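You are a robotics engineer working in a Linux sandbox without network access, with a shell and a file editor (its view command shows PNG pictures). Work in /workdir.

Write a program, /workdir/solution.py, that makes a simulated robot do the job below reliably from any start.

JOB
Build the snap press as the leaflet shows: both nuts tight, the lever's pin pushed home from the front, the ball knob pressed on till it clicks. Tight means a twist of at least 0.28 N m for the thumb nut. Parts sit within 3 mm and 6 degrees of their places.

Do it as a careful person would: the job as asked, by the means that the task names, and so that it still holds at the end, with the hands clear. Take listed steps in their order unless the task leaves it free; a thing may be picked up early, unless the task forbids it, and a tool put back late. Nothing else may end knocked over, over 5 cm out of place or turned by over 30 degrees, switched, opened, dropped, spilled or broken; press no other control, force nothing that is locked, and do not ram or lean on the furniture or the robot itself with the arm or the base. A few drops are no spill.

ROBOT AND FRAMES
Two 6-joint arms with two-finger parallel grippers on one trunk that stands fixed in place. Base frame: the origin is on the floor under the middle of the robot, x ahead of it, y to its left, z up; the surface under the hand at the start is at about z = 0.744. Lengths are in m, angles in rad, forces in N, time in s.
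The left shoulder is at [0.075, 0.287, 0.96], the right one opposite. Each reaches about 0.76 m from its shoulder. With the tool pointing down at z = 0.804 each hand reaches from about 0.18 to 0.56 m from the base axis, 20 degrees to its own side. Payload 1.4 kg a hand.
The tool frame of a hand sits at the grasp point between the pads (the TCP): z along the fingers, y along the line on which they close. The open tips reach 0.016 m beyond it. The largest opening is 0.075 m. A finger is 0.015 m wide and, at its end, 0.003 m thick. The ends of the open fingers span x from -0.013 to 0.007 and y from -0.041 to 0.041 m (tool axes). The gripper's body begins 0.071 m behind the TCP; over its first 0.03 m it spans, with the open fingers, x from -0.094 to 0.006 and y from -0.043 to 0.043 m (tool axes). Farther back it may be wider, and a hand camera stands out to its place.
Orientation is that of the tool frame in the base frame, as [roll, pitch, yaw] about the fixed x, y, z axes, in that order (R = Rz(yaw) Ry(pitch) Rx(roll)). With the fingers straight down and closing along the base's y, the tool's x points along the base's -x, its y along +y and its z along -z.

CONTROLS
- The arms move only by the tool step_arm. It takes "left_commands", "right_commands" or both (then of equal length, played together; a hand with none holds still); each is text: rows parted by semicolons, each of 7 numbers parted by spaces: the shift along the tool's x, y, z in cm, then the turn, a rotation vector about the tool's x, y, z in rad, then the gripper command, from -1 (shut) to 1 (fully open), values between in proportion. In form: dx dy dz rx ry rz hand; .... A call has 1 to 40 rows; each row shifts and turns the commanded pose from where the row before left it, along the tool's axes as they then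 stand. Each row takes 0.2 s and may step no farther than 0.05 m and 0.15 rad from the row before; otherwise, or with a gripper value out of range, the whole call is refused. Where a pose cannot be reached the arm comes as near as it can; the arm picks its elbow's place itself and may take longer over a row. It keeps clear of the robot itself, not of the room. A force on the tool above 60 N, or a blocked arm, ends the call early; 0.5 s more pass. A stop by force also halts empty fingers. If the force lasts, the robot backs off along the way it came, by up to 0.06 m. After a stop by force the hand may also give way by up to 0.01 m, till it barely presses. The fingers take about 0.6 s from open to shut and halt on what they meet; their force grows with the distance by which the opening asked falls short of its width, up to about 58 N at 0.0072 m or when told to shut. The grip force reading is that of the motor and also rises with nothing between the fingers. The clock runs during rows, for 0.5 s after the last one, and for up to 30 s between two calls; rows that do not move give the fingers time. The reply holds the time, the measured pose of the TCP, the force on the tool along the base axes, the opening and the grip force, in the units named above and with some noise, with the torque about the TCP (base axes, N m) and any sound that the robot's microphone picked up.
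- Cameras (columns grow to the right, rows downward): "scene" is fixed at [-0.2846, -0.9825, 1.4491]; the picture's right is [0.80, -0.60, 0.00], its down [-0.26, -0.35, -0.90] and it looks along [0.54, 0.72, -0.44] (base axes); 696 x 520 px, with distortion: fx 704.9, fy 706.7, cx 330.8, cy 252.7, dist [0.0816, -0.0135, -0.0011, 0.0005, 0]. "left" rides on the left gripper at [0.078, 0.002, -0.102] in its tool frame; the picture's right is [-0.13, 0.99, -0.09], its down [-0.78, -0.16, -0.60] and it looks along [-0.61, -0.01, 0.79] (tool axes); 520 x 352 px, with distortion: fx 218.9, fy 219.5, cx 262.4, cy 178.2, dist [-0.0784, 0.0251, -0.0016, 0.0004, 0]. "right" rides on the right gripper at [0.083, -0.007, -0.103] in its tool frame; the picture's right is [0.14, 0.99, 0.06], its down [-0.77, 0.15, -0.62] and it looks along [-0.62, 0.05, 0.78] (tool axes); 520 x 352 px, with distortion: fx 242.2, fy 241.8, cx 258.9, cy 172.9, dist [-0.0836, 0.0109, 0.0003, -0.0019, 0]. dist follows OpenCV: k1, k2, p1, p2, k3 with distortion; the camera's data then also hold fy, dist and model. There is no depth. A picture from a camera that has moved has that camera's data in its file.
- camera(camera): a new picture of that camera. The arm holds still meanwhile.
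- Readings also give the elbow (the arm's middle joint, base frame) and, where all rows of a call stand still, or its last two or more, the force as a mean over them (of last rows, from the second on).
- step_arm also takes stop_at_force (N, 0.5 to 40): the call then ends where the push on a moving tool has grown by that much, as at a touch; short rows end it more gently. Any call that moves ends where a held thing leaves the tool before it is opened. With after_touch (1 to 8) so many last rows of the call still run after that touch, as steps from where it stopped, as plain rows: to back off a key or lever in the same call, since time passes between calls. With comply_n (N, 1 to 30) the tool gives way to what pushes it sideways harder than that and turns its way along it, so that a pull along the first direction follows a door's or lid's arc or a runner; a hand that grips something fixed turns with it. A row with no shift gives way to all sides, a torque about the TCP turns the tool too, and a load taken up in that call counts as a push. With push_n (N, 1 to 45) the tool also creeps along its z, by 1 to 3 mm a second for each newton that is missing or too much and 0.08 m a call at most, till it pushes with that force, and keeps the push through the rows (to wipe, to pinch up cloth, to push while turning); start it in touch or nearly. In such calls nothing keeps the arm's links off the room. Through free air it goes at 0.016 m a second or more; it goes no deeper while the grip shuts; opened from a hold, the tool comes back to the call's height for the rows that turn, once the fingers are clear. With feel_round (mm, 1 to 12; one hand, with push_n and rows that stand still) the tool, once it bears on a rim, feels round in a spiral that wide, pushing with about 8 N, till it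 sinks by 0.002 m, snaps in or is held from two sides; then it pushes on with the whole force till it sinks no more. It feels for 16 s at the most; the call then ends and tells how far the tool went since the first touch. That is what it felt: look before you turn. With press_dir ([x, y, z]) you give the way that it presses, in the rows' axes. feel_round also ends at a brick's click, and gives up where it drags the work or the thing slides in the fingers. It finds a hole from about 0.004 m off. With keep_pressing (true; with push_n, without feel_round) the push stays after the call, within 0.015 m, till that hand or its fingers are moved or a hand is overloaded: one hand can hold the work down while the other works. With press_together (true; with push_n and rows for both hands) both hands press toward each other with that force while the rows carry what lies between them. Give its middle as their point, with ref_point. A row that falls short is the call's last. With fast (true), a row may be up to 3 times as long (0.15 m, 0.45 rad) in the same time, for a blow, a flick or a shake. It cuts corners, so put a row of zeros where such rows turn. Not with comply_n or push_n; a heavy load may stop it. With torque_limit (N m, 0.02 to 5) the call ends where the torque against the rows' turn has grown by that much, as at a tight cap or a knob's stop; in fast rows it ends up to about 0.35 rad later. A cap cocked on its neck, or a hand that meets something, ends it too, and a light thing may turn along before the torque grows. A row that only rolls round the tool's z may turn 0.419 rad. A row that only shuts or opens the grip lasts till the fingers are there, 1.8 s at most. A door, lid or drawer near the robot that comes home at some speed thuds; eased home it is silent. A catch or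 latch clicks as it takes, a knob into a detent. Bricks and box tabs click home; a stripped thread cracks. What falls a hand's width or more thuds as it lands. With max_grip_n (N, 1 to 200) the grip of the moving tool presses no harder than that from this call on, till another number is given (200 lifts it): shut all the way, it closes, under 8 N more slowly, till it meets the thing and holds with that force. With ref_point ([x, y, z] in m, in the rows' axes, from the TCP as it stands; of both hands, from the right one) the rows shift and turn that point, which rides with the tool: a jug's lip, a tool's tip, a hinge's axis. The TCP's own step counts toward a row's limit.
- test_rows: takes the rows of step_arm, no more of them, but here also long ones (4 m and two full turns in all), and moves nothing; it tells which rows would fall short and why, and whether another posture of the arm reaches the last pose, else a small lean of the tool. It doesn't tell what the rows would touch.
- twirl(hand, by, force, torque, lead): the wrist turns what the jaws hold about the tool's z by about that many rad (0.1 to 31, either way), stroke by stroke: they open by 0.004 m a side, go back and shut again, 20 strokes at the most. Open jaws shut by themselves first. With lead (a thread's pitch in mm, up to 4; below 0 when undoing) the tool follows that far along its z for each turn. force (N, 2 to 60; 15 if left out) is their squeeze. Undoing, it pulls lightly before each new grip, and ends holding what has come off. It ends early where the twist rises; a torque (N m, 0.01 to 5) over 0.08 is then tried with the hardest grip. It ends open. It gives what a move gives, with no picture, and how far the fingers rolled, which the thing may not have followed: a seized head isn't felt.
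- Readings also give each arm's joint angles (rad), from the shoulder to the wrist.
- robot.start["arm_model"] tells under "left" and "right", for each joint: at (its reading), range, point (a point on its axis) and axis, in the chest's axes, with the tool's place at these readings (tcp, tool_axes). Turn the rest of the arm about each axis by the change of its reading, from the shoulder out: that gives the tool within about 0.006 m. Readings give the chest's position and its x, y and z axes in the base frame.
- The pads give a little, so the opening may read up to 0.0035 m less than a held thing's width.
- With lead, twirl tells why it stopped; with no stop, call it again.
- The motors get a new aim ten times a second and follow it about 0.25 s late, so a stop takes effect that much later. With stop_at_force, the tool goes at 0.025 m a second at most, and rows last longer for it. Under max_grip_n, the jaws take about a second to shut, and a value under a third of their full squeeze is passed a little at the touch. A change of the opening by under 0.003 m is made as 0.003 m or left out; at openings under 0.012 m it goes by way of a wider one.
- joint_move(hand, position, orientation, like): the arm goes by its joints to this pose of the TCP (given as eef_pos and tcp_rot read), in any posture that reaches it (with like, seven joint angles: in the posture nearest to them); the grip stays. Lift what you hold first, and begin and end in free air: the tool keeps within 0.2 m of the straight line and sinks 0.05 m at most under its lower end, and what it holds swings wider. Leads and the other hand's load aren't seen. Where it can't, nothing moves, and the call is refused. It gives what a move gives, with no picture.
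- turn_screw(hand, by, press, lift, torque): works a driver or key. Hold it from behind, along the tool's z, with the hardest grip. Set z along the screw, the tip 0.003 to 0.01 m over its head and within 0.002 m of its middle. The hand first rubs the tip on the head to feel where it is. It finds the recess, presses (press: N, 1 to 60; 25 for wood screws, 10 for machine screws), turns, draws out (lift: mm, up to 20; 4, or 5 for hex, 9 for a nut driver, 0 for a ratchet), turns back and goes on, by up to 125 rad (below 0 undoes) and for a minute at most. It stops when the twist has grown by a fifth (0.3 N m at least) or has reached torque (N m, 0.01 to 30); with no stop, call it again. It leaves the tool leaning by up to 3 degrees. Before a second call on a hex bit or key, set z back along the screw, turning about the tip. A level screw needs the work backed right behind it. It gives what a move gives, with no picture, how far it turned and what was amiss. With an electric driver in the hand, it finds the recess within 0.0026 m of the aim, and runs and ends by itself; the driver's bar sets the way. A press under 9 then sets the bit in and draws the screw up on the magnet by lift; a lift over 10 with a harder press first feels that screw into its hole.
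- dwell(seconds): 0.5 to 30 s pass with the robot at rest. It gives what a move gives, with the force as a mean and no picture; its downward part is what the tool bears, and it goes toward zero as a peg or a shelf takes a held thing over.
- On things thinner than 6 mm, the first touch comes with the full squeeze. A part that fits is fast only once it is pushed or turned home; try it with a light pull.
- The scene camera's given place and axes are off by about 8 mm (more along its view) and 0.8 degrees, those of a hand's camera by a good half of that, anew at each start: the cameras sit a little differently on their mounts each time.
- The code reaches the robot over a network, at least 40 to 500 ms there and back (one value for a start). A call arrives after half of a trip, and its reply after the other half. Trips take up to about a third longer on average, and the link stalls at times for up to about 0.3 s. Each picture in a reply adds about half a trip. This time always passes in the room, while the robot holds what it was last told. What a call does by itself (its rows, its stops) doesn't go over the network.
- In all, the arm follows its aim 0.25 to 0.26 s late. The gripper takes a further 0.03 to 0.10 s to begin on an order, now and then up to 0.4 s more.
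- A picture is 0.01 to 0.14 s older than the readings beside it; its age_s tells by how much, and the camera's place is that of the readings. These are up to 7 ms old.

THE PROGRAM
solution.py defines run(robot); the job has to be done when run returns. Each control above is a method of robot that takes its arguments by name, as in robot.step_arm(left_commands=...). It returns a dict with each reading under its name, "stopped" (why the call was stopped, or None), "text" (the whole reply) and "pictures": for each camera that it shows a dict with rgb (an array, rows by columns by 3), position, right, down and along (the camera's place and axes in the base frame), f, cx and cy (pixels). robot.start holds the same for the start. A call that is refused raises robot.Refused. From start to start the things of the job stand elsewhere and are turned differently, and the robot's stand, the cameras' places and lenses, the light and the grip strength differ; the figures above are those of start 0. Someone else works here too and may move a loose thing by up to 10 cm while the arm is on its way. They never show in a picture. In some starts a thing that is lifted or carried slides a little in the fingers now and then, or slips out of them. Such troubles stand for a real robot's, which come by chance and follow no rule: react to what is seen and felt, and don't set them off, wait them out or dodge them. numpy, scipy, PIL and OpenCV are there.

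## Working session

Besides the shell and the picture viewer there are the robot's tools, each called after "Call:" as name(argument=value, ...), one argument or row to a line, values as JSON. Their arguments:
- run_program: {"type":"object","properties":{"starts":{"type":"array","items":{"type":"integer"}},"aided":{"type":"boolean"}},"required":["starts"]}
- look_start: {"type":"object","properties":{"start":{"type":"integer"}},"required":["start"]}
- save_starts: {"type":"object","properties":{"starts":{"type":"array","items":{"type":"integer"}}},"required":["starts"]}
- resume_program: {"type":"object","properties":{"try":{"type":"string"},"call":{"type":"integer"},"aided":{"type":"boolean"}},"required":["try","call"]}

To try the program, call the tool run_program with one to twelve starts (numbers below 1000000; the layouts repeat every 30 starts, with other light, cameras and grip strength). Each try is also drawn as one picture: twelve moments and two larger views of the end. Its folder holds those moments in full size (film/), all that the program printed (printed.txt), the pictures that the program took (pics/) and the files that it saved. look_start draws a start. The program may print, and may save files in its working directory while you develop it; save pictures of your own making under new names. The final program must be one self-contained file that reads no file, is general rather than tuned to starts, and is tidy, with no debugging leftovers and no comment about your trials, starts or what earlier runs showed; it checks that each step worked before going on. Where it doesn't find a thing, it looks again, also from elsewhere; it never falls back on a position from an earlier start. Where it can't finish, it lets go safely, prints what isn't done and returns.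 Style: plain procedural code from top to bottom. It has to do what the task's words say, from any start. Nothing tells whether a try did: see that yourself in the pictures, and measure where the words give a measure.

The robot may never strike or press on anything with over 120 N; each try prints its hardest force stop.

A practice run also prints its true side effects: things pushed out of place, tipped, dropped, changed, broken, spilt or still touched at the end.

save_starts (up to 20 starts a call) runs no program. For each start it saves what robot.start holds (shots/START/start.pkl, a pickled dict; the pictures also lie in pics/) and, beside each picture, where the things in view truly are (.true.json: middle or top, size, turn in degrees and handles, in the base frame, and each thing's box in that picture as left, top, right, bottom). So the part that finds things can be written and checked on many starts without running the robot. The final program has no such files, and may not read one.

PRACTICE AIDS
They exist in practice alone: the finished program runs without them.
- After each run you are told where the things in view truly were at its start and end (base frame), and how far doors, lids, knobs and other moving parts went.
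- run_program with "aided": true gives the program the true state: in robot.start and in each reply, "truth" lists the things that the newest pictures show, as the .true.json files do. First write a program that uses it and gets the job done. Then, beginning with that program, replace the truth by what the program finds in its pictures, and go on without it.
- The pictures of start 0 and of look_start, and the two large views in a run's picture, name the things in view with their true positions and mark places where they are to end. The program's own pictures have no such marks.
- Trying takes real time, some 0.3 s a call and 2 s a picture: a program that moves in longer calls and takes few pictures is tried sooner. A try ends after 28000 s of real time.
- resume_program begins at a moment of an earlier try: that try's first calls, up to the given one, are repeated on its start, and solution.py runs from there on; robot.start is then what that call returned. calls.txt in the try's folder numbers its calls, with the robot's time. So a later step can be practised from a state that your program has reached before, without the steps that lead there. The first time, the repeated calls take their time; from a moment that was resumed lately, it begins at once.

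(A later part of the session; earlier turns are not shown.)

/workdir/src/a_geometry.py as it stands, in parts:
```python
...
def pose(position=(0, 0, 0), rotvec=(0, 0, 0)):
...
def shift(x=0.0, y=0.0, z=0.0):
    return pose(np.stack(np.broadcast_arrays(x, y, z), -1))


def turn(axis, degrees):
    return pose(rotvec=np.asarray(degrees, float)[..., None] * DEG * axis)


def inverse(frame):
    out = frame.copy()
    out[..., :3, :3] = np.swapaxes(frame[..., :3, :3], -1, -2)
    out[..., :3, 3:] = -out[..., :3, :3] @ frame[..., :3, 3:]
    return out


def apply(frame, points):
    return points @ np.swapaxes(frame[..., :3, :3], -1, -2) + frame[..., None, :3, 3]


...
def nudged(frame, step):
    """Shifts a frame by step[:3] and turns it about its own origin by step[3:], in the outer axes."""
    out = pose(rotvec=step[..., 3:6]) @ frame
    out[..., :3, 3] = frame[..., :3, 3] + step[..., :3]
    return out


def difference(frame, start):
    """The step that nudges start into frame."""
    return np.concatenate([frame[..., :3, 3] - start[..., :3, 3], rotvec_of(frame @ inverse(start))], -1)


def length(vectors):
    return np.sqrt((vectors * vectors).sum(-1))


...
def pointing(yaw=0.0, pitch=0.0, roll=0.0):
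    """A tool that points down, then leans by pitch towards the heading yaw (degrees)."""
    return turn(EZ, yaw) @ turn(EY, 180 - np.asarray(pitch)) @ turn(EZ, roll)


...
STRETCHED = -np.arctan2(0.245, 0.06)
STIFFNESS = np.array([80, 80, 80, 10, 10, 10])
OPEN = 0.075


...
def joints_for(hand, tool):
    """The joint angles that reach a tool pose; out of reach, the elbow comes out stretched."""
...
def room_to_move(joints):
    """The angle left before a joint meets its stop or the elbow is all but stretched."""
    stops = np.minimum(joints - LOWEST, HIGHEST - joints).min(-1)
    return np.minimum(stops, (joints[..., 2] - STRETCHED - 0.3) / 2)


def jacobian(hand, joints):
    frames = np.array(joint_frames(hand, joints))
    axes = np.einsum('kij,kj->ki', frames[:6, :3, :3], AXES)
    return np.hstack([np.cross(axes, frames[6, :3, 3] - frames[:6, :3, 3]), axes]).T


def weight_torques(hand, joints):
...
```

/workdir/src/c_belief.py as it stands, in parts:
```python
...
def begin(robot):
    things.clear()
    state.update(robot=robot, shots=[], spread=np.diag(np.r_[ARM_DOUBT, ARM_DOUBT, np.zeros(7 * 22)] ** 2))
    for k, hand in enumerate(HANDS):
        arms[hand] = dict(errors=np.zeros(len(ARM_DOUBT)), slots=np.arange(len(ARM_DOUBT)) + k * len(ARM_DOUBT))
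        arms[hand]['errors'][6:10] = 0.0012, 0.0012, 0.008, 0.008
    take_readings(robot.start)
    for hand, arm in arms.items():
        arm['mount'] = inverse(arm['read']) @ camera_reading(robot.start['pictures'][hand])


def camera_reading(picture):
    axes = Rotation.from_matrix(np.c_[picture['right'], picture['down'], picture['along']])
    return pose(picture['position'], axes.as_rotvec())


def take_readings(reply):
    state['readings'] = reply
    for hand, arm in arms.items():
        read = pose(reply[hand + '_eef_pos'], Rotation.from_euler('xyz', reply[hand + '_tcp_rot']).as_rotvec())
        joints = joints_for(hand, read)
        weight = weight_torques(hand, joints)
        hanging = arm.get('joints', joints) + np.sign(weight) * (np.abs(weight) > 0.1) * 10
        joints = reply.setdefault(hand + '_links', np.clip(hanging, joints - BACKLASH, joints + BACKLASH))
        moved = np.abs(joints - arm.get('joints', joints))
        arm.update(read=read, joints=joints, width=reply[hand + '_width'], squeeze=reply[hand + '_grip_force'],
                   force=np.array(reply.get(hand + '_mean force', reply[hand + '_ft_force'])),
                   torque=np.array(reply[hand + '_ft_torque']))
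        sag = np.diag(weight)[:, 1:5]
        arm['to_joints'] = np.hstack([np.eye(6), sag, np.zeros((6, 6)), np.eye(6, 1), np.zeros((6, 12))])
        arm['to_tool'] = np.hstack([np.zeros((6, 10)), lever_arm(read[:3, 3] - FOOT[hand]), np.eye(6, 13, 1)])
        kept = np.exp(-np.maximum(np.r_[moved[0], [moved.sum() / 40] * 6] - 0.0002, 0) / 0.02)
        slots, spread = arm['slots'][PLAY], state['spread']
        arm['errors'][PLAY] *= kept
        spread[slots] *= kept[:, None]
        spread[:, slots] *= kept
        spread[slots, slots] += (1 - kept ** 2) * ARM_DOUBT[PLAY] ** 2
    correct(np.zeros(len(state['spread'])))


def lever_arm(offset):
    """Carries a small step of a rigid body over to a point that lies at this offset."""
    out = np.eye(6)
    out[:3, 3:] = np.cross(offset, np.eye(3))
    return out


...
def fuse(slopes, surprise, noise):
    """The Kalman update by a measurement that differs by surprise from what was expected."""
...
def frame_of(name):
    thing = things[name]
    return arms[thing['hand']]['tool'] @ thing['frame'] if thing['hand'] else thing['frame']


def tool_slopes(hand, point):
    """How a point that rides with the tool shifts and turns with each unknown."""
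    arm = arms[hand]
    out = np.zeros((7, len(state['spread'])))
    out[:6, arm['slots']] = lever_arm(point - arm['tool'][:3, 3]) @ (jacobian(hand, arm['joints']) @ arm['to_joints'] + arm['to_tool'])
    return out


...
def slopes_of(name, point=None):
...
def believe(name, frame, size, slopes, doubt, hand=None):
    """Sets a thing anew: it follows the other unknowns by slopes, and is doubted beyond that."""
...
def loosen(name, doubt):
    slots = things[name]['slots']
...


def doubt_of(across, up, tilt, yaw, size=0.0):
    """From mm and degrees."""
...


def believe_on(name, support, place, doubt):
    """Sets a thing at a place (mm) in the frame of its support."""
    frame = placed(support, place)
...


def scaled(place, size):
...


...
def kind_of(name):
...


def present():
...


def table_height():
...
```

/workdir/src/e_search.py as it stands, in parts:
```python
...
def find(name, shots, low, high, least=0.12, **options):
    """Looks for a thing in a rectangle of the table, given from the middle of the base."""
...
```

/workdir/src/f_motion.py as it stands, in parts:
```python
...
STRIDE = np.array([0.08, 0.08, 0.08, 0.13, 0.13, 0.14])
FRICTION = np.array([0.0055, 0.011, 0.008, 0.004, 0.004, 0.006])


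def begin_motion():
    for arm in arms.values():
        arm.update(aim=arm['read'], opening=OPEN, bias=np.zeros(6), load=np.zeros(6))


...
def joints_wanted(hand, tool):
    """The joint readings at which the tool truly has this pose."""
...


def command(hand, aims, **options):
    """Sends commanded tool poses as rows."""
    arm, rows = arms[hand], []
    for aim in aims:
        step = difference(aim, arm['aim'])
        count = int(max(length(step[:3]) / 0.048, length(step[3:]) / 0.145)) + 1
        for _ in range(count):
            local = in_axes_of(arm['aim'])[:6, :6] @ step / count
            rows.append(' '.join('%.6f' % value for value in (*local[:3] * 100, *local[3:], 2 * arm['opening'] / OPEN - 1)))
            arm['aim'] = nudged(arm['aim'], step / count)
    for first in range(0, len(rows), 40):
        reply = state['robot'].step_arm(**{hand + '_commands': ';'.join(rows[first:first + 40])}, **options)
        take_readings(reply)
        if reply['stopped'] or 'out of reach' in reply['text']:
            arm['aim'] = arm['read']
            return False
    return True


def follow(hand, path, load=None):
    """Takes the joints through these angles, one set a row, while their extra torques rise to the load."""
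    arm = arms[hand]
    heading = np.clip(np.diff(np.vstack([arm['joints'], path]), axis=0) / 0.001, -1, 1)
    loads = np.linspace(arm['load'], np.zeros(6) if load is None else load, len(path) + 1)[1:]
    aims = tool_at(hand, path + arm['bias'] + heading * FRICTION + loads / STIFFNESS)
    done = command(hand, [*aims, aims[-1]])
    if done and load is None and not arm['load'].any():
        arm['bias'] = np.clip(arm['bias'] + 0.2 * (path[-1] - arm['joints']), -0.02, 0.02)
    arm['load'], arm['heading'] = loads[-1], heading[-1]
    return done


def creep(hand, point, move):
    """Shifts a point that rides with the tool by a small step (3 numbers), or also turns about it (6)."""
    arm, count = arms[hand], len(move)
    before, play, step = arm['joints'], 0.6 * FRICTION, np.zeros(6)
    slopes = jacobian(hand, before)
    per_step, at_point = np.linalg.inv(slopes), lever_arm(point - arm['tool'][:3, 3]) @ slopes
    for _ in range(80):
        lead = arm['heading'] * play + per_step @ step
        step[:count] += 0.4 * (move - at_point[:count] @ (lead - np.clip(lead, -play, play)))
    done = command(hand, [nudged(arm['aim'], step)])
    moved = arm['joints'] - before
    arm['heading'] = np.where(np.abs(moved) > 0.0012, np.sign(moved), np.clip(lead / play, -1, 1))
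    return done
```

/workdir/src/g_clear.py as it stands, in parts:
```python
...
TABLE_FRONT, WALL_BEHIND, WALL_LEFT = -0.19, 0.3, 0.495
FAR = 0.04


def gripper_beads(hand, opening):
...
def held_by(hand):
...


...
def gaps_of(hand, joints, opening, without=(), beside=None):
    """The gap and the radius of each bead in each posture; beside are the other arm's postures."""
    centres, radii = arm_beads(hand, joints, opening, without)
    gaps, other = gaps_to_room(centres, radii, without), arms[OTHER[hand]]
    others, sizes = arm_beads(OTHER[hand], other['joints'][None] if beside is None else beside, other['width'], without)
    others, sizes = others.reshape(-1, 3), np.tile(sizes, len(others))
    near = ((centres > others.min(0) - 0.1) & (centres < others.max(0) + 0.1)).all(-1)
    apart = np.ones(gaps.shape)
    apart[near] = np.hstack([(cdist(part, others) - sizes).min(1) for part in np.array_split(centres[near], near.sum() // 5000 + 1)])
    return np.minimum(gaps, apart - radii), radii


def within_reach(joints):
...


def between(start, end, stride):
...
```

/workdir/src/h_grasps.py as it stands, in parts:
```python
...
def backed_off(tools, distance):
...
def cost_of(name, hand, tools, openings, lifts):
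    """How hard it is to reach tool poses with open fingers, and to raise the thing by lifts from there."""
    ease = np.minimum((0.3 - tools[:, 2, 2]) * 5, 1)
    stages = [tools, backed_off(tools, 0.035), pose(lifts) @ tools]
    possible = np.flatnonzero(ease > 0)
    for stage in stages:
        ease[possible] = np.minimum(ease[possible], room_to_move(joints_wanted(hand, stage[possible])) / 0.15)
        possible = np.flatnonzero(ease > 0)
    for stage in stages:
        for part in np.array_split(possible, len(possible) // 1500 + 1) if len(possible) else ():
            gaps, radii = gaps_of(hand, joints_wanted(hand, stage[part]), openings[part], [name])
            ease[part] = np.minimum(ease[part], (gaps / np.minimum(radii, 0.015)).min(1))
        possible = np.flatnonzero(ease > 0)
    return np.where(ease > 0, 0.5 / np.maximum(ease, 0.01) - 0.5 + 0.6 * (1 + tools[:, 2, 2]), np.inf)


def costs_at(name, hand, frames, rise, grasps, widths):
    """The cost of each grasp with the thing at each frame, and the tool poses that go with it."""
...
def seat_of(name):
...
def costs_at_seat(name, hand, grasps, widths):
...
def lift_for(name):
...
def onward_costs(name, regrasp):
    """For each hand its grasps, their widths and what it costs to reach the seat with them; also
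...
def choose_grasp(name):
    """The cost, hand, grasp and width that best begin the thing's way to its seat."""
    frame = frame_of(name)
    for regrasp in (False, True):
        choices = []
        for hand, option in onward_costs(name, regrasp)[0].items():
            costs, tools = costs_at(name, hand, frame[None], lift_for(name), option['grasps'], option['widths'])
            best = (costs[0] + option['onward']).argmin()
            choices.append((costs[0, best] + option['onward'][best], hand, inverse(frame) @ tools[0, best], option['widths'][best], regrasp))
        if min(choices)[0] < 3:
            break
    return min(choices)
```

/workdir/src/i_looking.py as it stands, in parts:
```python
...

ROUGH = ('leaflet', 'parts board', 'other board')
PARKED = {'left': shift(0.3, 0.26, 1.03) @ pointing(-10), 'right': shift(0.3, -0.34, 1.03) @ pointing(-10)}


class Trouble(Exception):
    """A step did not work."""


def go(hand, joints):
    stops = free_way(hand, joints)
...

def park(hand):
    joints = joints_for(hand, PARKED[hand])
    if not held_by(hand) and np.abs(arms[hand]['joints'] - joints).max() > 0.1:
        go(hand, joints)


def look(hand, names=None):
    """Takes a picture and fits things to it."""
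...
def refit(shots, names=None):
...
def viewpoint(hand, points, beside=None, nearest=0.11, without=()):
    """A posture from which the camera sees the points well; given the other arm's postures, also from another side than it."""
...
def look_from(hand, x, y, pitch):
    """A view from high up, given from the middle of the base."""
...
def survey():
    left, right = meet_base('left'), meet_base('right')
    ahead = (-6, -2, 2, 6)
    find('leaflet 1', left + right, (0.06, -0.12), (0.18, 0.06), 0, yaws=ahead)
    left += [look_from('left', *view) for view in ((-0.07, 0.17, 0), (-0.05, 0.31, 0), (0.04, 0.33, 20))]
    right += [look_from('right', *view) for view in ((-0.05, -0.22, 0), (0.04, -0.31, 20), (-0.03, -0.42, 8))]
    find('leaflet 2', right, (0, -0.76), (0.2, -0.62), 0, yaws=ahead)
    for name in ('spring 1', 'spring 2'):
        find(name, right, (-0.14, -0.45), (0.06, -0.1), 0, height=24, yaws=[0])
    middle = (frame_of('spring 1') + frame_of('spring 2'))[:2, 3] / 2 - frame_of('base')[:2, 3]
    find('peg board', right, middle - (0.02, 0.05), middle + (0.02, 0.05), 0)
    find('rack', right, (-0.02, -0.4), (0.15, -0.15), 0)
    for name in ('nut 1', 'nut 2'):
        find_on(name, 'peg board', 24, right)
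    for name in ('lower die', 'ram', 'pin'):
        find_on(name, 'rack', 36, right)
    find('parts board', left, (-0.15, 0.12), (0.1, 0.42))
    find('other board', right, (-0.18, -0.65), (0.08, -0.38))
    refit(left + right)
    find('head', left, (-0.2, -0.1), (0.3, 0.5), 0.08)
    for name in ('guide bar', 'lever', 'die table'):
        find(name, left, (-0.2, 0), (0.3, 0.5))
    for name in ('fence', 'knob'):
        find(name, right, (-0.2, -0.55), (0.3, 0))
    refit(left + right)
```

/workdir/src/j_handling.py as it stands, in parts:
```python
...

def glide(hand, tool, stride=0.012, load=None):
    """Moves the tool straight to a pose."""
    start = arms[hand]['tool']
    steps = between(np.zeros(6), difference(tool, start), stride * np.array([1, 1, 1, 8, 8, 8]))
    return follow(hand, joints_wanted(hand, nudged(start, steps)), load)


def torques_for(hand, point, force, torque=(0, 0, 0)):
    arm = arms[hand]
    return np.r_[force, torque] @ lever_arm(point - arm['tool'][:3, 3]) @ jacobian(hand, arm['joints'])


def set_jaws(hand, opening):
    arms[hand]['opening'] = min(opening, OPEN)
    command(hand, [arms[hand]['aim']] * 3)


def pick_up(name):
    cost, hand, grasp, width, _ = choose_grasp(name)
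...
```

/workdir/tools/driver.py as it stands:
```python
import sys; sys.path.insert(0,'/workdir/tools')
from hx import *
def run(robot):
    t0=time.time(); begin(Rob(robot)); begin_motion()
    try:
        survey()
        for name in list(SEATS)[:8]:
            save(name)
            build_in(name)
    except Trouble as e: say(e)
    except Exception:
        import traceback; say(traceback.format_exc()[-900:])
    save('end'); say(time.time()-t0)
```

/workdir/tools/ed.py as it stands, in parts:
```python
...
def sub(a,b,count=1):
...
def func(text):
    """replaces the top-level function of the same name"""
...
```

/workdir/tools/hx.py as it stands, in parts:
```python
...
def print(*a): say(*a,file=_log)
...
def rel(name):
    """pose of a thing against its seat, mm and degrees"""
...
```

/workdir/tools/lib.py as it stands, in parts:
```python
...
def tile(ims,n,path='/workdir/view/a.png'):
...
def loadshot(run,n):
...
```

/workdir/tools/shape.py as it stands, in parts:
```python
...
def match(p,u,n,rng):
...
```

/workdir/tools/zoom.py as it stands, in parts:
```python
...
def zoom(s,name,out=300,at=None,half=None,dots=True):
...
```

```bash
cd /workdir/tools; python - <<'E'
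from ed import *
import re
# strain from contact
sub("""        weight = weight_torques(hand, joints)
""","""        weight = weight_torques(hand, joints) - reply.setdefault(hand + '_strain', strain_of(hand, joints))
""")
sub('''def take_readings(reply):''','''def strain_of(hand, joints):
    """The joint torques with which a pressing arm bears on what it touches."""
    arm = arms[hand]
    if not arm['load'].any():
        return np.zeros(6)
    lead = joints_for(hand, arm['aim']) - arm['bias'] - joints
    return STIFFNESS * (lead - np.clip(lead, -FRICTION / 2, FRICTION / 2))


def take_readings(reply):''')
sub("FRICTION = np.array([0.0055, 0.011, 0.008, 0.004, 0.004, 0.006])\n","")
sub("STIFFNESS = np.array([80, 80, 80, 10, 10, 10])\n","STIFFNESS = np.array([80, 80, 80, 10, 10, 10])\nFRICTION = np.array([0.0055, 0.011, 0.008, 0.004, 0.004, 0.006])\n")
sub('''def begin_motion():
    for arm in arms.values():
        arm.update(aim=arm['read'], opening=OPEN, bias=np.zeros(6), load=np.zeros(6))
''','''class Trouble(Exception):
    """A step did not work."""
''')
sub('''class Trouble(Exception):
    """A step did not work."""


def go(''','def go(')
sub("slots=np.arange(len(ARM_DOUBT)) + k * len(ARM_DOUBT))","slots=np.arange(len(ARM_DOUBT)) + k * len(ARM_DOUBT),\n                          opening=OPEN, bias=np.zeros(6), load=np.zeros(6))")
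sub("        arm['mount'] = inverse(arm['read']) @ camera_reading(robot.start['pictures'][hand])","        arm.update(aim=arm['read'], mount=inverse(arm['read']) @ camera_reading(robot.start['pictures'][hand]))")
sub("""            arm['aim'] = arm['read']
            return False
    return True""","""            arm['aim'] = arm['read']
        check_holds()
        if arm['aim'] is arm['read']:
            return False
    return True""")
sub('''def command(hand, aims''','''def check_holds():
    for name, thing in things.items():
        if thing['hand'] and arms[thing['hand']]['width'] < 0.005:
            believe(name, frame_of(name), thing['size'], slopes_of(name), doubt_of(5, 5, 5, 5))
            thing['lost'] = True
            raise Trouble('the %s slipped out' % name)


def command(hand, aims''')
s=open('/workdir/src/f_motion.py').read(); s=s[:s.index('def creep')]; s=s.replace("arm['load'], arm['heading'] = loads[-1], heading[-1]","arm['load'] = loads[-1]")
s=s.replace("np.clip(arm['bias'] + 0.2 * (path[-1] - arm['joints']), -0.02, 0.02)","np.clip(arm['bias'] + 0.2 * np.clip(path[-1] - arm['joints'], -0.01, 0.01), -0.02, 0.02)")
s+='''def glide(hand, tool, stride=0.012, load=None):
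    """Moves the tool straight to a pose."""
    start = arms[hand]['tool']
    steps = between(np.zeros(6), difference(tool, start), stride * np.array([1, 1, 1, 8, 8, 8]))
    return follow(hand, joints_wanted(hand, nudged(start, steps)), load)


def torques_for(hand, point, force, torque=(0, 0, 0)):
    arm = arms[hand]
    return np.r_[force, torque] @ lever_arm(point - arm['tool'][:3, 3]) @ jacobian(hand, arm['joints'])


def set_jaws(hand, opening):
    arms[hand]['opening'] = min(opening, OPEN)
    command(hand, [arms[hand]['aim']] * 3)


'''
open('/workdir/src/f_motion.py','w').write(s)
sub("(cdist(part, others) - sizes).min(1)","(cdist(part, others) - 1.3 * sizes).min(1)")
sub("np.minimum(gaps, apart - radii), radii","np.minimum(gaps, apart - 1.3 * radii), radii")
sub("PARKED = {'left': shift(0.3, 0.26, 1.03) @ pointing(-10), 'right': shift(0.3, -0.34, 1.03) @ pointing(-10)}\n","")
sub("FAR = 0.04\n","FAR = 0.04\nPARKED = {hand: joints_for(hand, shift(0.3, FOOT[hand][1] - 0.04, 1.03) @ pointing(-10)) for hand in HANDS}\n")
sub("openings[part], [name])","openings[part], [name], beside)")
sub("    stages = [tools,","    beside = None if set(held_by(OTHER[hand])) - {name} else PARKED[OTHER[hand]][None]\n    stages = [tools,")
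func('''
def park(hand):
    if not held_by(hand) and np.abs(arms[hand]['joints'] - PARKED[hand]).max() > 0.1:
        go(hand, PARKED[hand])
''')
sub("option['widths'][best], regrasp))","option['widths'][best]))")
s=open('/workdir/src/i_looking.py').read()
s=s.replace("""    left += [look_from('left', *view) for view in ((-0.07, 0.17, 0), (-0.05, 0.31, 0), (0.04, 0.33, 20))]
    right += [look_from('right', *view) for view in ((-0.05, -0.22, 0), (0.04, -0.31, 20), (-0.03, -0.42, 8))]
""","""    left += [look_from('left', *view) for view in VIEWS['left']]
    right += [look_from('right', *view) for view in VIEWS['right']]
""").replace("ROUGH = ('leaflet', 'parts board', 'other board')\n","""ROUGH = ('leaflet', 'parts board', 'other board')
VIEWS = {'left': ((-0.07, 0.17, 0), (-0.05, 0.31, 0), (0.04, 0.33, 20)), 'right': ((-0.05, -0.22, 0), (0.04, -0.31, 20), (-0.03, -0.42, 8))}
""")
s+='''def find_near(name, shots, spot, reach):
    middle = spot[:2] - frame_of('base')[:2, 3]
    find(name, shots, middle - reach, middle + reach, 0.08)
    if name not in present():
        return False
    for shot in shots:
        shot['seen'].pop(name, None)
    refit(shots, [name])
    things[name]['lost'] = max(shot['seen'].get(name, 0) for shot in shots) < 0.45
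    print('find_near', name, [round(shot['seen'].get(name, 0), 2) for shot in shots], frame_of(name)[:3, 3])
    return not things[name]['lost']


def seek(name):
    """Finds a thing that is no longer where it was: from nearby, else all over the table."""
    spot, shots = np.r_[frame_of(name if name in things else 'base')[:2, 3], table_height() + 0.03], []
    free = [hand for hand in HANDS if not held_by(hand)]
    hand = min(free, key=lambda hand: length(spot - FOOT[hand]))
    park(OTHER[hand])
    for distance in (0.2, 0.22, 0.3):
        arms[hand]['opening'] = OPEN
        view = viewpoint(hand, spot[None], nearest=distance)
        if view is not None:
            go(hand, view)
            shots.append(look(hand))
            if find_near(name, shots, spot, 0.65 * distance):
                return
    for hand in free:
        park(OTHER[hand])
        shots += [look_from(hand, *view) for view in VIEWS[hand]]
    if not find_near(name, shots, frame_of('base')[:3, 3] + 0.05 * EX, np.array([0.25, 0.55])):
        raise Trouble('the %s is not to be seen' % name)


'''
open('/workdir/src/i_looking.py','w').write(s)
open('/workdir/src/j_handling.py','w').write('''# ---------------------------------------------------------------- taking and setting down


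def approach(name, hand, grasp, width):
    """Brings the open fingers round a thing, looking on the way whether it is still there."""
    arm = arms[hand]
    for distance, play, least in ((0.09, 0.015, 0.4), (0.035, JAW_PLAY, 0.35), (0.005, JAW_PLAY, 0.25)):
        arm['opening'] = min(width + 2 * play, OPEN)
        tool = backed_off(frame_of(name) @ grasp, distance)
        if distance > 0.01:
            go(hand, within_reach(joints_wanted(hand, tool)) if distance > 0.05 else joints_wanted(hand, tool))
        else:
            glide(hand, backed_off(tool, 0.017), 0.006)
            glide(hand, tool, 0.006)
        if look(hand)['seen'].get(name, 1) <= least:
            things[name]['lost'] = True
            glide(hand, backed_off(arm['tool'], max(0.035 - distance, 0)), 0.008)
            raise Trouble('the %s is not where it was' % name)
    for _ in range(3):
        if length((frame_of(name) @ grasp - arm['tool'])[:3, 3]) > 0.002:
            glide(hand, frame_of(name) @ grasp, 0.003)


def grip(name, hand, grasp, width):
    arm, thing = arms[hand], things[name]
    set_jaws(hand, 0)
    print('grip', name, hand, 'w %.1f %.1f s %.3f' % (width * 1000, arm['width'] * 1000, things[name]['size']), (difference(inverse(arm['tool']) @ frame_of(name), inverse(grasp)) * 1000).round(1)[:3])
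    if not -0.004 < arm['width'] - width < 0.002:
        set_jaws(hand, width + 2 * JAW_PLAY)
        glide(hand, backed_off(arm['tool'], 0.035), 0.008)
        loosen(name, doubt_of(3, 1, 2, 4))
        raise Trouble('the fingers missed the ' + name)
    if name == 'die table' and abs(arm['width'] - 0.052 * thing['size']) < 0.002:
        fuse(slopes_of(name)[6:], np.log([(arm['width'] + 0.00085) / 0.052 / thing['size']]), 0.002)
    slopes = tool_slopes(hand, frame_of(name)[:3, 3])
    slopes[:6], slopes[6] = 0, slopes_of(name)[6]
    frame = nudged(inverse(grasp), difference(inverse(arm['tool']) @ frame_of(name), inverse(grasp)) * (1, 0, 1, 0, 1, 0))
    believe(name, arm['tool'] @ frame, thing['size'], slopes, np.array([1, 0.4, 1, 10, 20, 10, 0]) * MM, hand)


def watch(name, hands):
    """Looks how a held thing sits in the fingers and by the press."""
    built = [other for other in SEATS if other in things and things[other]['built']]
    loosen(name, doubt_of(0.05, 0.05, 0.1, 0.1))
    for hand in hands:
        shot = look(hand, ['base'] + built[-4:] + [name])
        for slide in (0.003, 0.008):
            if shot['seen'].get(name, 1) <= 0.4 and hand == things[name]['hand']:
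                loosen(name, slide * np.array([1, 0.1, 1, 4, 25, 4, 0]))
                refit([shot], [name])
                print('slid?', name, shot['seen'][name])


def pick_up(name):
    if name not in present():
        seek(name)
    cost, hand, grasp, width = choose_grasp(name)
    print('pick', name, hand, round(cost, 1))
    if np.isinf(cost):
        raise Trouble('no grasp reaches the ' + name)
    park(OTHER[hand])
    approach(name, hand, grasp, width)
    grip(name, hand, grasp, width)
    glide(hand, pose(lift_for(name)) @ arms[hand]['tool'], 0.005, np.zeros(6))
    watch(name, [hand])


def let_go(name):
    hand = things[name]['hand']
    arm = arms[hand]
    glide(hand, arm['tool'], load=np.zeros(6))
    believe(name, frame_of(name), things[name]['size'], slopes_of(name), doubt_of(1, 1, 1.5, 1.5))
    set_jaws(hand, arm['width'] + 2 * JAW_PLAY)
    glide(hand, backed_off(arm['tool'], 0.035), 0.008)
    return look(hand)['seen'].get(name, 1) > 0.4


def put_down(name, frame):
    hand = things[name]['hand']
    go(hand, joints_wanted(hand, tool_for(name, shift(z=0.02) @ frame)))
    watch(name, [hand])
    for height in (0.008, -0.003):
        glide(hand, tool_for(name, shift(z=height) @ frame), 0.004, np.zeros(6))
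    let_go(name)


def tool_for(name, frame):
    return frame @ inverse(things[name]['frame'])


def ready_for_seat(name):
    """Whether the held thing can reach its seat; if not, it is set down for a better grasp."""
    hand = things[name]['hand']
    grasp, width = inverse(things[name]['frame'])[None], np.array([arms[hand]['width']])
    (cost,), (tool,) = costs_at_seat(name, hand, grasp, width)
    print('carry', name, round(cost, 1))
    if cost > 2.5:
        _, places, onward = onward_costs(name, True)
        costs, tools = costs_at(name, hand, places, 0.02 * EZ, grasp, width)
        best = (costs[:, 0] + onward).argmin()
        if costs[best, 0] + onward[best] < 2 * cost:
            put_down(name, tools[best, 0] @ things[name]['frame'])
            return False
        if np.isinf(cost):
            raise Trouble('the %s cannot be set down' % name)
    things[name]['frame'] = inverse(tool) @ seat_of(name)
    return True


''')
open('/workdir/src/k_fitting.py','w').write('''# ---------------------------------------------------------------- fitting parts
# The joints stick and slip by more than the parts' clearance. So a part is leaned, set down short of
# its opening and dragged across it: its edge dips in, and the opening guides it.

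PEGS = ('lower die', 'ram', 'lever', 'pin')
LEAN = 5 * DEG


def leading_end(name):
    return scaled(shift(z=things[name]['shape']['low'][2]), things[name]['size'])


def offset_of(name):
    """How far the leading end of a part is from its place, in the seat's axes."""
    return (inverse(seat_of(name) @ leading_end(name)) @ frame_of(name) @ leading_end(name))[:3, 3]


def over_seat(name, offset, lean=(0, 0, 0)):
    return tool_for(name, seat_of(name) @ leading_end(name) @ pose(offset, lean) @ inverse(leading_end(name)))


def move_part(name, offset, lean=(0, 0, 0), force=None):
    hand, point = things[name]['hand'], (frame_of(name) @ leading_end(name))[:3, 3]
    glide(hand, over_seat(name, offset, lean), 0.004, None if force is None else torques_for(hand, point, seat_of(name)[:3, :3] @ force))
    print('      ', (np.array(offset) * 1000).round(1), force, (offset_of(name) * 1000).round(1), rel(name)[3:].round(1), arms[hand]['force'])
    return offset_of(name)


def ways_across(name, mouth):
    """The directions in which a part can be dragged, each with its lean, the best first."""
    hand, kind = things[name]['hand'], kind_of(name)
    ways = (turn(EZ, (45, 135, 225, 315)) if kind == 'die table' else ROUND[::2] if PINCHES[kind][0] is ROUND else TWO_WAYS)[:, :3, 0]
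    leans = np.cross(EZ, ways) * (LEAN if kind in PEGS else -LEAN)
    joints = joints_wanted(hand, over_seat(name, mouth * EZ, leans))
    gaps = gaps_of(hand, joints, arms[hand]['width'], [name])[0].min(1)
    in_plane = np.abs(ways @ (inverse(things[name]['frame'])[:3, 1]))
    order = np.argsort(in_plane - 10 * np.minimum(room_to_move(joints), 0.1) - 300 * np.minimum(gaps, 0.003))
    return [(ways[k], leans[k]) for k in order[:4] if k == order[0] or room_to_move(joints[k]) > -0.05]


def drag_in(name, mouth, way, lean, hands):
    side, hover = np.cross(EZ, way), (mouth + 0.004) * EZ - 0.003 * way
    move_part(name, offset_of(name) * (1, 1, 0) + (mouth + 0.008) * EZ, lean, np.zeros(3))
    move_part(name, hover + 0.002 * EZ, lean)
    watch(name, hands)
    for _ in range(4):
        miss = move_part(name, hover, lean) - hover
        if abs(miss @ side) < 0.0006 and length(miss) < 0.002:
            break
    aside = np.zeros(3)
    for step in range(9):
        offset = move_part(name, (mouth - 0.001) * EZ + (step - 3) * MM * way + aside, lean, 0.45 * step * way - 2.5 * EZ)
        aside -= 0.5 * side * (offset @ side)
        if offset[2] < mouth - 0.004 or offset @ way > 0.003:
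            break
    return length(offset[:2]) < 0.005 and sink(name, mouth - 0.009, 3)


def sink(name, level, tries):
    """Lowers a part that has found its opening, rocking it and pressing harder where it sticks."""
    offset, stuck = offset_of(name), 0
    centre, lowest = np.clip(offset[:2], -0.001, 0.001), offset[2]
    while offset[2] > level + 0.002 and stuck < tries:
        rock = min(stuck, 3) * np.array([np.cos(2.4 * stuck), np.sin(2.4 * stuck), (-1) ** stuck])
        offset = move_part(name, (*centre, max(level, offset[2] - 0.015)), rock * DEG, rock * (0.4, 0.4, 0) - (1 + stuck) * EZ)
        stuck, lowest = (0, offset[2]) if offset[2] < lowest - 0.0015 else (stuck + 1, lowest)
    return stuck < tries


def call_other_eye(name, mouth):
    """Brings the free hand's camera to the part; gives the hands that see it."""
    hand, form = things[name]['hand'], things[name]['shape']
    other = OTHER[hand]
    points = apply(frame_of(name), form['rim'][form['rim'][:, 2] < form['low'][2] + 20, :3] * MM)
    beside = joints_wanted(hand, over_seat(name, np.outer((0, mouth / 2, mouth + 0.01), EZ)))
    view = None if held_by(other) else viewpoint(other, points, beside, 0.12 + form['high'][1] * 0.5 * MM, [name])
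    if view is None:
        return [hand]
    go(other, view)
    return [hand, other]


def insert(name):
    hand, mouths = things[name]['hand'], np.array(SEATS[name][2]) * things[name]['size'] * MM
    hands = [hand]
    go(hand, joints_wanted(hand, over_seat(name, (mouths[0] + 0.018) * EZ)))
    watch(name, hands)
    move_part(name, (mouths[0] + 0.008) * EZ)
    for mouth in mouths[kind_of(name) in ('spring', 'guide bar'):]:
        ways = ways_across(name, mouth)
        for attempt in range(9):
            if attempt == 8 or not sink(name, mouth + 0.008, 6):
                move_part(name, (mouths[0] + 0.02) * EZ, force=EZ)
                raise Trouble('the %s does not go in' % name)
            if attempt == 2:
                move_part(name, (mouth + 0.008) * EZ, force=np.zeros(3))
                hands = call_other_eye(name, mouth)
            if offset_of(name)[2] < mouth - 0.006 or drag_in(name, mouth, *ways[attempt % len(ways)], hands):
                break
        print('entered', name, attempt + 1)
    if not sink(name, 0, 8) and offset_of(name)[2] > 0.004:
        move_part(name, (mouths[0] + 0.02) * EZ, force=EZ)
        raise Trouble('the %s sticks' % name)
    move_part(name, offset_of(name) - 0.002 * EZ, force=-2 * EZ)


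def is_seated(name):
    return length(offset_of(name)) < 0.003 and frame_of(name)[:3, 2] @ seat_of(name)[:3, 2] > np.cos(6 * DEG)


def build_in(name):
    for _ in range(7):
        try:
            if name not in things or not things[name]['hand']:
                pick_up(name)
            park(OTHER[things[name]['hand']])
            if ready_for_seat(name):
                insert(name)
                seen = let_go(name)
                print('placed', name, seen, rel(name).round(1))
                things[name]['built'] = True
                believe_on(name, *SEATS[name][:2], doubt_of(0.3, 0.3, 0.3, 0.3))
                return
        except Trouble as trouble:
            print('TROUBLE', trouble)
    raise Trouble('the %s is not fitted' % name)


''')
E
sed -i 's/ begin_motion()//; s/begin(Rob(robot));/begin(Rob(robot))/' driver.py; cp driver.py ../solution.py
cat > sum.py <<'E'
"""short summary of logs: sum.py RUN [from-part]"""
import sys,glob,re
for d in sorted(glob.glob('/workdir/runs/%s*'%sys.argv[1]),key=lambda d:int(d.split('start')[1])):
    out='== '+d.split('/')[-1]; name='#'
    for l in open(d+'/log.txt'):
        if l.startswith('   ') and not l.startswith('   ['): continue
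        l=re.sub(' +',' ',l.strip()).replace('[ ','[').replace(' ]',']')
        m=re.match(r'CHECKPOINT (\d+) (.*) t=(\d+)',l)
        if m: name=m[2]; out+='\n%s %s t%s:'%m.groups(); continue
        if l.startswith(('grip','carry')) and len(sys.argv)<3: continue
        out+=' '+l.replace(name+' ','').replace('pick ','').replace('left','L').replace('right','R').replace('entered ','in').replace('placed True ','')[:130]+';'
    print(out)
E
python -c "import lib"
```

```text
(no output)
```

Call:
run_program(
  starts=[0,5,7,16],
)

```text
start 0: the program ran to its end; ended at 340 s after 233 calls; force stops 0; side effects: the hand isn't clear of press spring1; picture: runs/025_start0/film.png
truly, at the start (base frame, m): die table middle [0.597, 0.305, 0.751], turned -5.0 degrees; edge fence middle [0.438, -0.405, 0.757], turned 146.0 degrees; lower die middle [0.462, -0.139, 0.778], turned -177.0 degrees; return spring middle [0.35, -0.187, 0.791], turned -85.0 degrees; return spring middle [0.359, -0.294, 0.791], turned -85.0 degrees; guide bar middle [0.271, 0.33, 0.768], turned 93.0 degrees; ram middle [0.437, -0.247, 0.796], turned -131.0 degrees; press head middle [0.529, 0.374, 0.758], turned 97.0 degrees; press lever middle [0.356, 0.339, 0.771], turned 48.0 degrees; pivot pin middle [0.45, -0.193, 0.772], turned -35.0 degrees; thumb nut middle [0.355, -0.24, 0.773], turned -68.0 degrees; thumb nut middle [0.364, -0.347, 0.773], turned -134.0 degrees; ball knob middle [0.293, -0.218, 0.759], turned -75.0 degrees; peg board middle [0.357, -0.267, 0.758], turned -85.0 degrees; pin rack middle [0.45, -0.193, 0.761], turned -103.0 degrees; parts board middle [0.366, 0.322, 0.753], turned -85.0 degrees
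truly, at the end (base frame, m): die table middle [0.385, 0.015, 0.768], turned -88.0 degrees; edge fence middle [0.422, 0.015, 0.774], turned -88.0 degrees; lower die middle [0.385, 0.015, 0.774], turned 174.0 degrees; return spring middle [0.383, 0.081, 0.785], turned -73.0 degrees; return spring middle [0.388, -0.053, 0.785], turned -128.0 degrees; guide bar middle [0.271, 0.33, 0.768], turned 93.0 degrees; ram middle [0.437, -0.247, 0.796], turned -131.0 degrees; press head middle [0.529, 0.374, 0.758], turned 97.0 degrees; press lever middle [0.356, 0.339, 0.771], turned 48.0 degrees; pivot pin middle [0.45, -0.193, 0.772], turned -35.0 degrees; thumb nut middle [0.355, -0.24, 0.773], turned -68.0 degrees; thumb nut middle [0.364, -0.347, 0.773], turned -134.0 degrees; ball knob middle [0.293, -0.218, 0.759], turned -75.0 degrees; pin rack middle [0.45, -0.193, 0.761], turned -103.0 degrees; leaflet middle [0.605, 0.029, 0.871], turned -89.0 degrees; peg board middle [0.357, -0.267, 0.758], turned -85.0 degrees
the guide bar is not fitted
331.3274390697479

start 5: the program ran to its end; ended at 564 s after 348 calls; force stops 0; side effects: none; picture: runs/025_start5/film.png
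truly, at the start (base frame, m): die table middle [0.73, 0.428, 0.744], turned 178.0 degrees; edge fence middle [0.337, -0.399, 0.75], turned 130.0 degrees; lower die middle [0.516, -0.176, 0.77], turned 54.0 degrees; return spring middle [0.434, -0.167, 0.784], turned -95.0 degrees; return spring middle [0.424, -0.274, 0.784], turned -95.0 degrees; guide bar middle [0.395, 0.351, 0.76], turned 92.0 degrees; ram middle [0.521, -0.287, 0.789], turned -22.0 degrees; press head middle [0.429, 0.157, 0.765], turned -151.0 degrees; press lever middle [0.478, 0.368, 0.762], turned -92.0 degrees; pivot pin middle [0.519, -0.231, 0.765], turned 46.0 degrees; thumb nut middle [0.429, -0.221, 0.766], turned -55.0 degrees; thumb nut middle [0.419, -0.328, 0.766], turned -78.0 degrees; ball knob middle [0.338, -0.164, 0.752], turned -51.0 degrees; tension disc middle [0.382, -0.505, 0.764], turned -39.0 degrees; felt washer middle [0.42, -0.457, 0.764], turned -39.0 degrees; cone spring middle [0.427, -0.541, 0.77], turned -39.0 degrees
truly, at the end (base frame, m): die table middle [0.485, 0.046, 0.761], turned -92.0 degrees; edge fence middle [0.522, 0.044, 0.767], turned -93.0 degrees; lower die middle [0.485, 0.047, 0.767], turned 41.0 degrees; return spring middle [0.475, 0.105, 0.778], turned -68.0 degrees; return spring middle [0.481, -0.021, 0.778], turned 128.0 degrees; guide bar middle [0.485, 0.046, 0.808], turned -93.0 degrees; ram middle [0.485, 0.046, 0.831], turned 9.0 degrees; press head middle [0.486, 0.046, 0.864], turned -93.0 degrees; press lever middle [0.478, 0.368, 0.762], turned -92.0 degrees; pivot pin middle [0.519, -0.231, 0.765], turned 46.0 degrees; thumb nut middle [0.429, -0.221, 0.766], turned -55.0 degrees; thumb nut middle [0.419, -0.328, 0.766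], turned -78.0 degrees; ball knob middle [0.338, -0.164, 0.752], turned -51.0 degrees; leaflet middle [0.696, 0.034, 0.874], turned -93.0 degrees; pin rack middle [0.519, -0.231, 0.754], turned -87.0 degrees; felt washer middle [0.42, -0.457, 0.764], turned -39.0 degrees
553.0947022438049

start 7: the program ran to its end; ended at 427 s after 239 calls; force stops 0; side effects: none; picture: runs/025_start7/film.png
truly, at the start (base frame, m): die table middle [0.662, 0.275, 0.753], turned 56.0 degrees; edge fence middle [0.654, -0.359, 0.759], turned 123.0 degrees; lower die middle [0.462, -0.236, 0.78], turned -166.0 degrees; return spring middle [0.369, -0.174, 0.793], turned -82.0 degrees; return spring middle [0.384, -0.281, 0.793], turned -82.0 degrees; guide bar middle [0.353, 0.273, 0.77], turned 84.0 degrees; ram middle [0.47, -0.347, 0.798], turned 118.0 degrees; press head middle [0.359, 0.069, 0.785], turned 43.0 degrees; press lever middle [0.45, 0.298, 0.773], turned 154.0 degrees; pivot pin middle [0.466, -0.292, 0.775], turned -85.0 degrees; thumb nut middle [0.377, -0.228, 0.775], turned 47.0 degrees; thumb nut middle [0.391, -0.335, 0.775], turned -118.0 degrees; ball knob middle [0.325, -0.29, 0.761], turned -89.0 degrees; peg board middle [0.38, -0.255, 0.76], turned -82.0 degrees; pin rack middle [0.466, -0.292, 0.763], turned -86.0 degrees; parts board middle [0.453, 0.287, 0.755], turned -84.0 degrees
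truly, at the end (base frame, m): die table middle [0.448, 0.004, 0.77], turned 86.0 degrees; edge fence middle [0.486, 0.002, 0.776], turned -94.0 degrees; lower die middle [0.448, 0.004, 0.776], turned 179.0 degrees; return spring middle [0.453, 0.071, 0.788], turned -42.0 degrees; return spring middle [0.457, -0.05, 0.778], turned 65.0 degrees; guide bar middle [0.353, 0.273, 0.77], turned 84.0 degrees; ram middle [0.47, -0.347, 0.798], turned 118.0 degrees; press head middle [0.359, 0.069, 0.785], turned 43.0 degrees; press lever middle [0.45, 0.298, 0.773], turned 154.0 degrees; pivot pin middle [0.466, -0.292, 0.775], turned -85.0 degrees; thumb nut middle [0.377, -0.228, 0.775], turned 47.0 degrees; thumb nut middle [0.391, -0.335, 0.775], turned -118.0 degrees; ball knob middle [0.325, -0.29, 0.761], turned -89.0 degrees; pin rack middle [0.466, -0.292, 0.763], turned -86.0 degrees; peg board middle [0.38, -0.255, 0.76], turned -82.0 degrees; leaflet middle [0.661, -0.012, 0.881], turned -94.0 degrees
the spring 2 is not fitted
373.5292866230011

start 16: the program ran to its end; ended at 29 s after 20 calls; force stops 0; side effects: none; picture: runs/025_start16/film.png
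truly, at the start (base frame, m): die table middle [0.665, 0.318, 0.752], turned -22.0 degrees; edge fence middle [0.49, -0.409, 0.758], turned 74.0 degrees; lower die middle [0.497, -0.179, 0.779], turned -158.0 degrees; return spring middle [0.425, -0.152, 0.793], turned -100.0 degrees; return spring middle [0.407, -0.26, 0.793], turned -100.0 degrees; guide bar middle [0.356, 0.258, 0.768], turned 93.0 degrees; ram middle [0.504, -0.292, 0.797], turned -127.0 degrees; press head middle [0.473, 0.397, 0.782], turned -100.0 degrees; press lever middle [0.41, 0.278, 0.771], turned 86.0 degrees; pivot pin middle [0.501, -0.236, 0.774], turned -54.0 degrees; thumb nut middle [0.416, -0.206, 0.775], turned -41.0 degrees; thumb nut middle [0.397, -0.313, 0.775], turned 111.0 degrees; ball knob middle [0.34, -0.132, 0.76], turned -83.0 degrees; cone spring middle [0.375, -0.535, 0.775], turned -114.0 degrees; tension disc middle [0.396, -0.487, 0.769], turned -114.0 degrees; tension nut middle [0.426, -0.558, 0.773], turned -114.0 degrees
truly, at the end (base frame, m): die table middle [0.665, 0.318, 0.752], turned -22.0 degrees; edge fence middle [0.49, -0.409, 0.758], turned 74.0 degrees; lower die middle [0.497, -0.179, 0.779], turned -158.0 degrees; return spring middle [0.425, -0.152, 0.793], turned -100.0 degrees; return spring middle [0.407, -0.26, 0.793], turned -100.0 degrees; guide bar middle [0.356, 0.258, 0.768], turned 93.0 degrees; ram middle [0.504, -0.292, 0.797], turned -127.0 degrees; press head middle [0.473, 0.397, 0.782], turned -100.0 degrees; press lever middle [0.41, 0.278, 0.771], turned 86.0 degrees; pivot pin middle [0.501, -0.236, 0.774], turned -54.0 degrees; thumb nut middle [0.416, -0.206, 0.775], turned -41.0 degrees; thumb nut middle [0.397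, -0.313, 0.775], turned 111.0 degrees; ball knob middle [0.34, -0.132, 0.76], turned -83.0 degrees; tension disc middle [0.396, -0.487, 0.769], turned -114.0 degrees; felt washer middle [0.447, -0.509, 0.769], turned -114.0 degrees; cone spring middle [0.375, -0.535, 0.775], turned -114.0 degrees
the die table is not fitted
56.39917349815369
```

```bash
cd /workdir; python tools/sum.py 025 | cut -c1-420
```

```text
== 025_start0
20 die table t22: L 3.7; in2; [-0.6 1.2 0.9 -0.3 -0. 0.1];
74 lower die t113: R 0.3; in1; [-0.6 -0. -0.1 0. 0.8 -0.2];
101 fence t151: R 1.1; in1; [-0.3 -0.2 0.2 0.2 0. -0.2];
138 spring 1 t201: R 0.8; in1; [1.9 2.4 -0.2 -0.2 -0.4 -0.1];
183 spring 2 t267: R 0.4; in1; [-0.3 -0.4 1.9 0.4 0.2 0.2];
233 guide bar t339: L inf; TROUBLE no grasp reaches the guide bar; L inf; TROUBLE no grasp reaches the guide bar; L inf; TROUBLE no grasp reaches the guide bar; L inf; TROUBLE no grasp reaches the guide bar; L inf; TROUBLE no grasp reaches the guide bar; L inf; TROUBLE no grasp reaches the guide bar; L inf; TROUBLE no grasp reaches the guide bar;
233 end t339:
== 025_start5
20 die table t27: L 5.9; [39] L hand out of reach, approached as far as the arm can: row 3 (row 3: the arm would meet the robot's body; short by 0.003 m an; R 2.0; in1; [-0.2 0.1 -0.1 0.3 0.4 -0.1];
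71 lower die t126: R 0.5; in1; [1.3 0.4 -0.6 0.3 1.2 0.];
102 fence t170: find_near [np.float32(0.76), 0, np.float32(0.76), 0, 0, 0, 0, 0, 0] [0.343 -0.407 0.733]; R 2.8; in1; [-0.2 1. -0.7 0.4 0. 0.2];
153 spring 1 t251: R 0.8; slid? 0.65657; in4; [-12.8 -7.6 0.6 0.5 0.4 0.];
214 spring 2 t349: R 0.5; in1; [0.7 -0.3 1.3 -0.8 -0.7 -0.];
247 guide bar t403: L 0.6; in1; [0.2 1.1 1.2 -0. -0.1 -0.1];
280 ram t460: R 0.3; in1; [0.6 0.7 -0. 1.3 -1. -0.1];
307 head t504: L 0.6; in1; in1; [0.7 -0.3 1.9 -0. 0.6 0.];
348 end t563:
== 025_start7
20 die table t28: L 8.4; [41] L hand out of reach, approached as far as the arm can: row 1 (row 1: the arm would meet the robot's body; short by 0.015 m an; L 2.4; TROUBLE the is not where it was; find_near [np.float32(0.89)] [0.35 -0.093 0.741]; R 5.2; L 2.5; in1; [-0.3 0.3 0.4 -0.4 0.6 0.3];
104 lower die t186: R 0.4; in1; [-0.6 -0.2 0.5 0. 1.7 0.1];
136 fence t238: R 4.8; TROUBLE the R arm finds no free way; R 1.0; in1; [0.4 0.6 0.2 0.3 0.2 -0.1];
186 spring 1 t329: L 0.8; in1; [2.1 -0.1 0.3 -0.4 -1.6 0.];
222 spring 2 t393: R 0.4; [235] stopped in row 15 (R hand): the held thing L the tool; the commanded pose is now the measured one heard: thud | stopped in r; TROUBLE the slipped out; find_near [0] [0.438 -0.035 0.761]; find_near [np.float32(0.6), np.float32(0.41)] [0.499 -0.035 0.763]; L inf; TROUBLE no grasp reaches the spring 2; L inf; TROUBLE no grasp reaches the spring 2; L inf; TROUBLE no grasp reaches the sprin
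239 end t427:
== 025_start16
20 die table t28: L inf; TROUBLE no grasp reaches the die table; L inf; TROUBLE no grasp reaches the die table; L inf; TROUBLE no grasp reaches the die table; L inf; TROUBLE no grasp reaches the die table; L inf; TROUBLE no grasp reaches the die table; L inf; TROUBLE no grasp reaches the die table; L inf; TROUBLE no grasp reaches the die table;
20 end t28:
```

```bash
cd /workdir; sed -n '/CHECKPOINT 153/,/CHECKPOINT 214/p' runs/025_start5/log.txt | sed -E 's/ +/ /g; s/\[[^][]*\]$//' | cut -c1-100 | sed -n 5,62p
```

```text
 look 160 r ba76 sp56! sp44 pe68 ra76 nu67 lo82! ra69 pi62 he69 di81 kn61 fe78!
grip spring 1 right w 19.5 18.6 s 0.956 
 look 165 r ba74 di80 lo63 fe77 sp47
carry spring 1 0.3
 look 167 r ba65 sp43
 [ 0. 0. 113.2] None [ -1. -0.4 112.4] [-0.2 -0.1 0.2] 
 [-1. -0.4 97.4] [ 0. 0. -1.] [-6.4 -5.9 88. ] [-1. 1.1 -0. ] 
 [-6.4 -5.9 89.3] [0. 0. 0.] [-8.3 -7.1 87.8] [ 2.4 -3.8 0.1] 
 [-2.6 -1.5 87.3] None [-3.8 -2. 88.6] [ 2.8 -4.3 0.1] 
 look 172 r ba64 sp30
slid? spring 1 0.65657
 [-2.6 -1.5 85.3] None [-5.7 -4.4 82.6] [ 1.8 -3.7 0. ] 
 [-2.6 -1.5 85.3] None [-5.6 -4.3 82.8] [ 1.8 -3.7 0. ] 
 [-2.6 -1.5 85.3] None [-5.5 -4.3 82.8] [ 1.8 -3.7 0. ] 
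 [-2.6 -1.5 85.3] None [-5.5 -4.3 82.8] [ 1.8 -3.7 0. ] 
 [-2.6 -1.5 80.3] [ 0. 0. -2.5] [-5.8 -4.7 81.2] [ 1.7 -3.7 0. ] 
 [-2. -0.5 80.3] [ 0.39 0.225 -2.5 ] [-5.2 -4.1 83.7] [ 2. -3.9 0. ] 
 [-1.4 0.4 80.3] [ 0.779 0.45 -2.5 ] [-4.7 -4.3 83.7] [ 1.7 -3.7 -0.1] 
 [-0.9 1.5 80.3] [ 1.169 0.675 -2.5 ] [-5.5 -3.9 83.9] [ 1.3 -3.4 -0. ] 
 [-0.2 2.3 80.3] [ 1.559 0.9 -2.5 ] [-5.5 -3.9 83.6] [ 1.1 -3.2 -0. ] 
 [ 0.5 3.1 80.3] [ 1.949 1.125 -2.5 ] [-6. -3.2 83.7] [ 1. -3.2 -0. ] 
 [ 1.5 3.5 80.3] [ 2.338 1.35 -2.5 ] [-5.2 -3.7 83.9] [ 0.9 -3.1 -0.1] 
 [ 2.2 4.2 80.3] [ 2.728 1.575 -2.5 ] [-5.3 -3.5 84. ] [ 0.6 -2.9 -0.1] 
 [ 2.9 4.9 80.3] [ 3.118 1.8 -2.5 ] [-3.4 -2.8 84.3] [ 0.7 -3. -0.2] 
 [-1. -1. 72.3] [ 0. 0. -1.] [-5.1 -3.9 84.3] [-0.7 0.1 -0.2] 
 [-1. -1. 72.3] [-0.295 0.27 -2. ] [-5.8 -3.4 84.5] [-1.1 1.1 -0.5] 
 [-1. -1. 72.3] [ 0.07 -0.797 -3. ] [-4.4 -4.1 83.4] [-0.7 -1.4 1.5] 
 [-4.4 -4.1 89.3] [0. 0. 0.] [-6.6 -5.5 84.1] [-3.1 4.7 0.1] 
 [ 2.6 1.5 87.3] None [-7.8 -6.9 77.2] [-4.8 6.4 0.1] 
 look 191 r ba63 fe80 sp71
 [ 2.6 1.5 85.3] None [-9.8 -8. 74.1] [-5.3 7. 0.2] 
 [ 2.6 1.5 85.3] None [-9.7 -7.9 73.9] [-5.3 7. 0.2] 
 [ 2.6 1.5 85.3] None [-9.4 -7.9 74.4] [-5.3 7. 0.2] 
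 [ 2.6 1.5 85.3] None [-9.1 -8.3 74.2] [-5.4 7. 0.1] 
 [ 2.6 1.5 80.3] [-0. -0. -2.5] [ -9.4 -11.6 61.8] [-6. 7.7 -0.1] 
 [ 0. 0. 89.3] [0. 0. 0.] [-4. -9.5 75.3] [-2.2 1.9 -0.1] 
 [-3.6 -9.2 89.3] [0. 0. 0.] [-1.8 -8.7 87.1] [-4.1 2.3 -0.3] 
 [ 1.5 2.6 87.3] None [-3.1 -9.8 81.9] [-6.6 4. -0.6] 
 look 201 r ba66 fe80 sp56
 look 202 l ba64 di66 lo59 fe54 sp88
 [ 1.5 2.6 85.3] None [ -5.8 -13.8 77.2] [-7.8 5. -0.8] 
 [ 1.5 2.6 85.3] None [ -5.9 -13.7 77. ] [-7.8 4.9 -0.8] 
 [ 1.5 2.6 85.3] None [ -6.1 -14. 76.4] [-8. 5.1 -0.8] 
 [ 1.5 2.6 85.3] None [ -6.6 -14.5 73.4] [-8.1 5.2 -0.8] 
 [ 1.5 2.6 80.3] [-0. -0. -2.5] [ -7.8 -15.7 67.8] [-8.5 5.6 -0.8] 
entered spring 1 4
 [-1. -1. 52.8] [ 0. 0. -1.] [-13.3 -11.6 32.3] [-3.3 3.3 0.2] 
 [-1. -1. 17.3] [ 0. 0. -1.] [-15.1 -9.4 1.3] [-3. 3. 0.5] 
 [-15.1 -9.4 -0.7] [-0. -0. -2.] [-13. -8.6 0.5] [0.1 0.3 0. ] 
 look 214 r ba60 sp67 lo55 he63 gu60 di74 fe75
placed spring 1 True 
CHECKPOINT 214 spring 2 t=349
```

```bash
cd /workdir/tools; python - <<'E'
from zoom import *
ims=[]
for n in (160,165,167,172,191,201,202,214):
    s=loadshot('025_start5',n); ims.append(zoom(s,'spring 1',330,half=48))
tile(ims,4)
E
```

```text
(no output)
```

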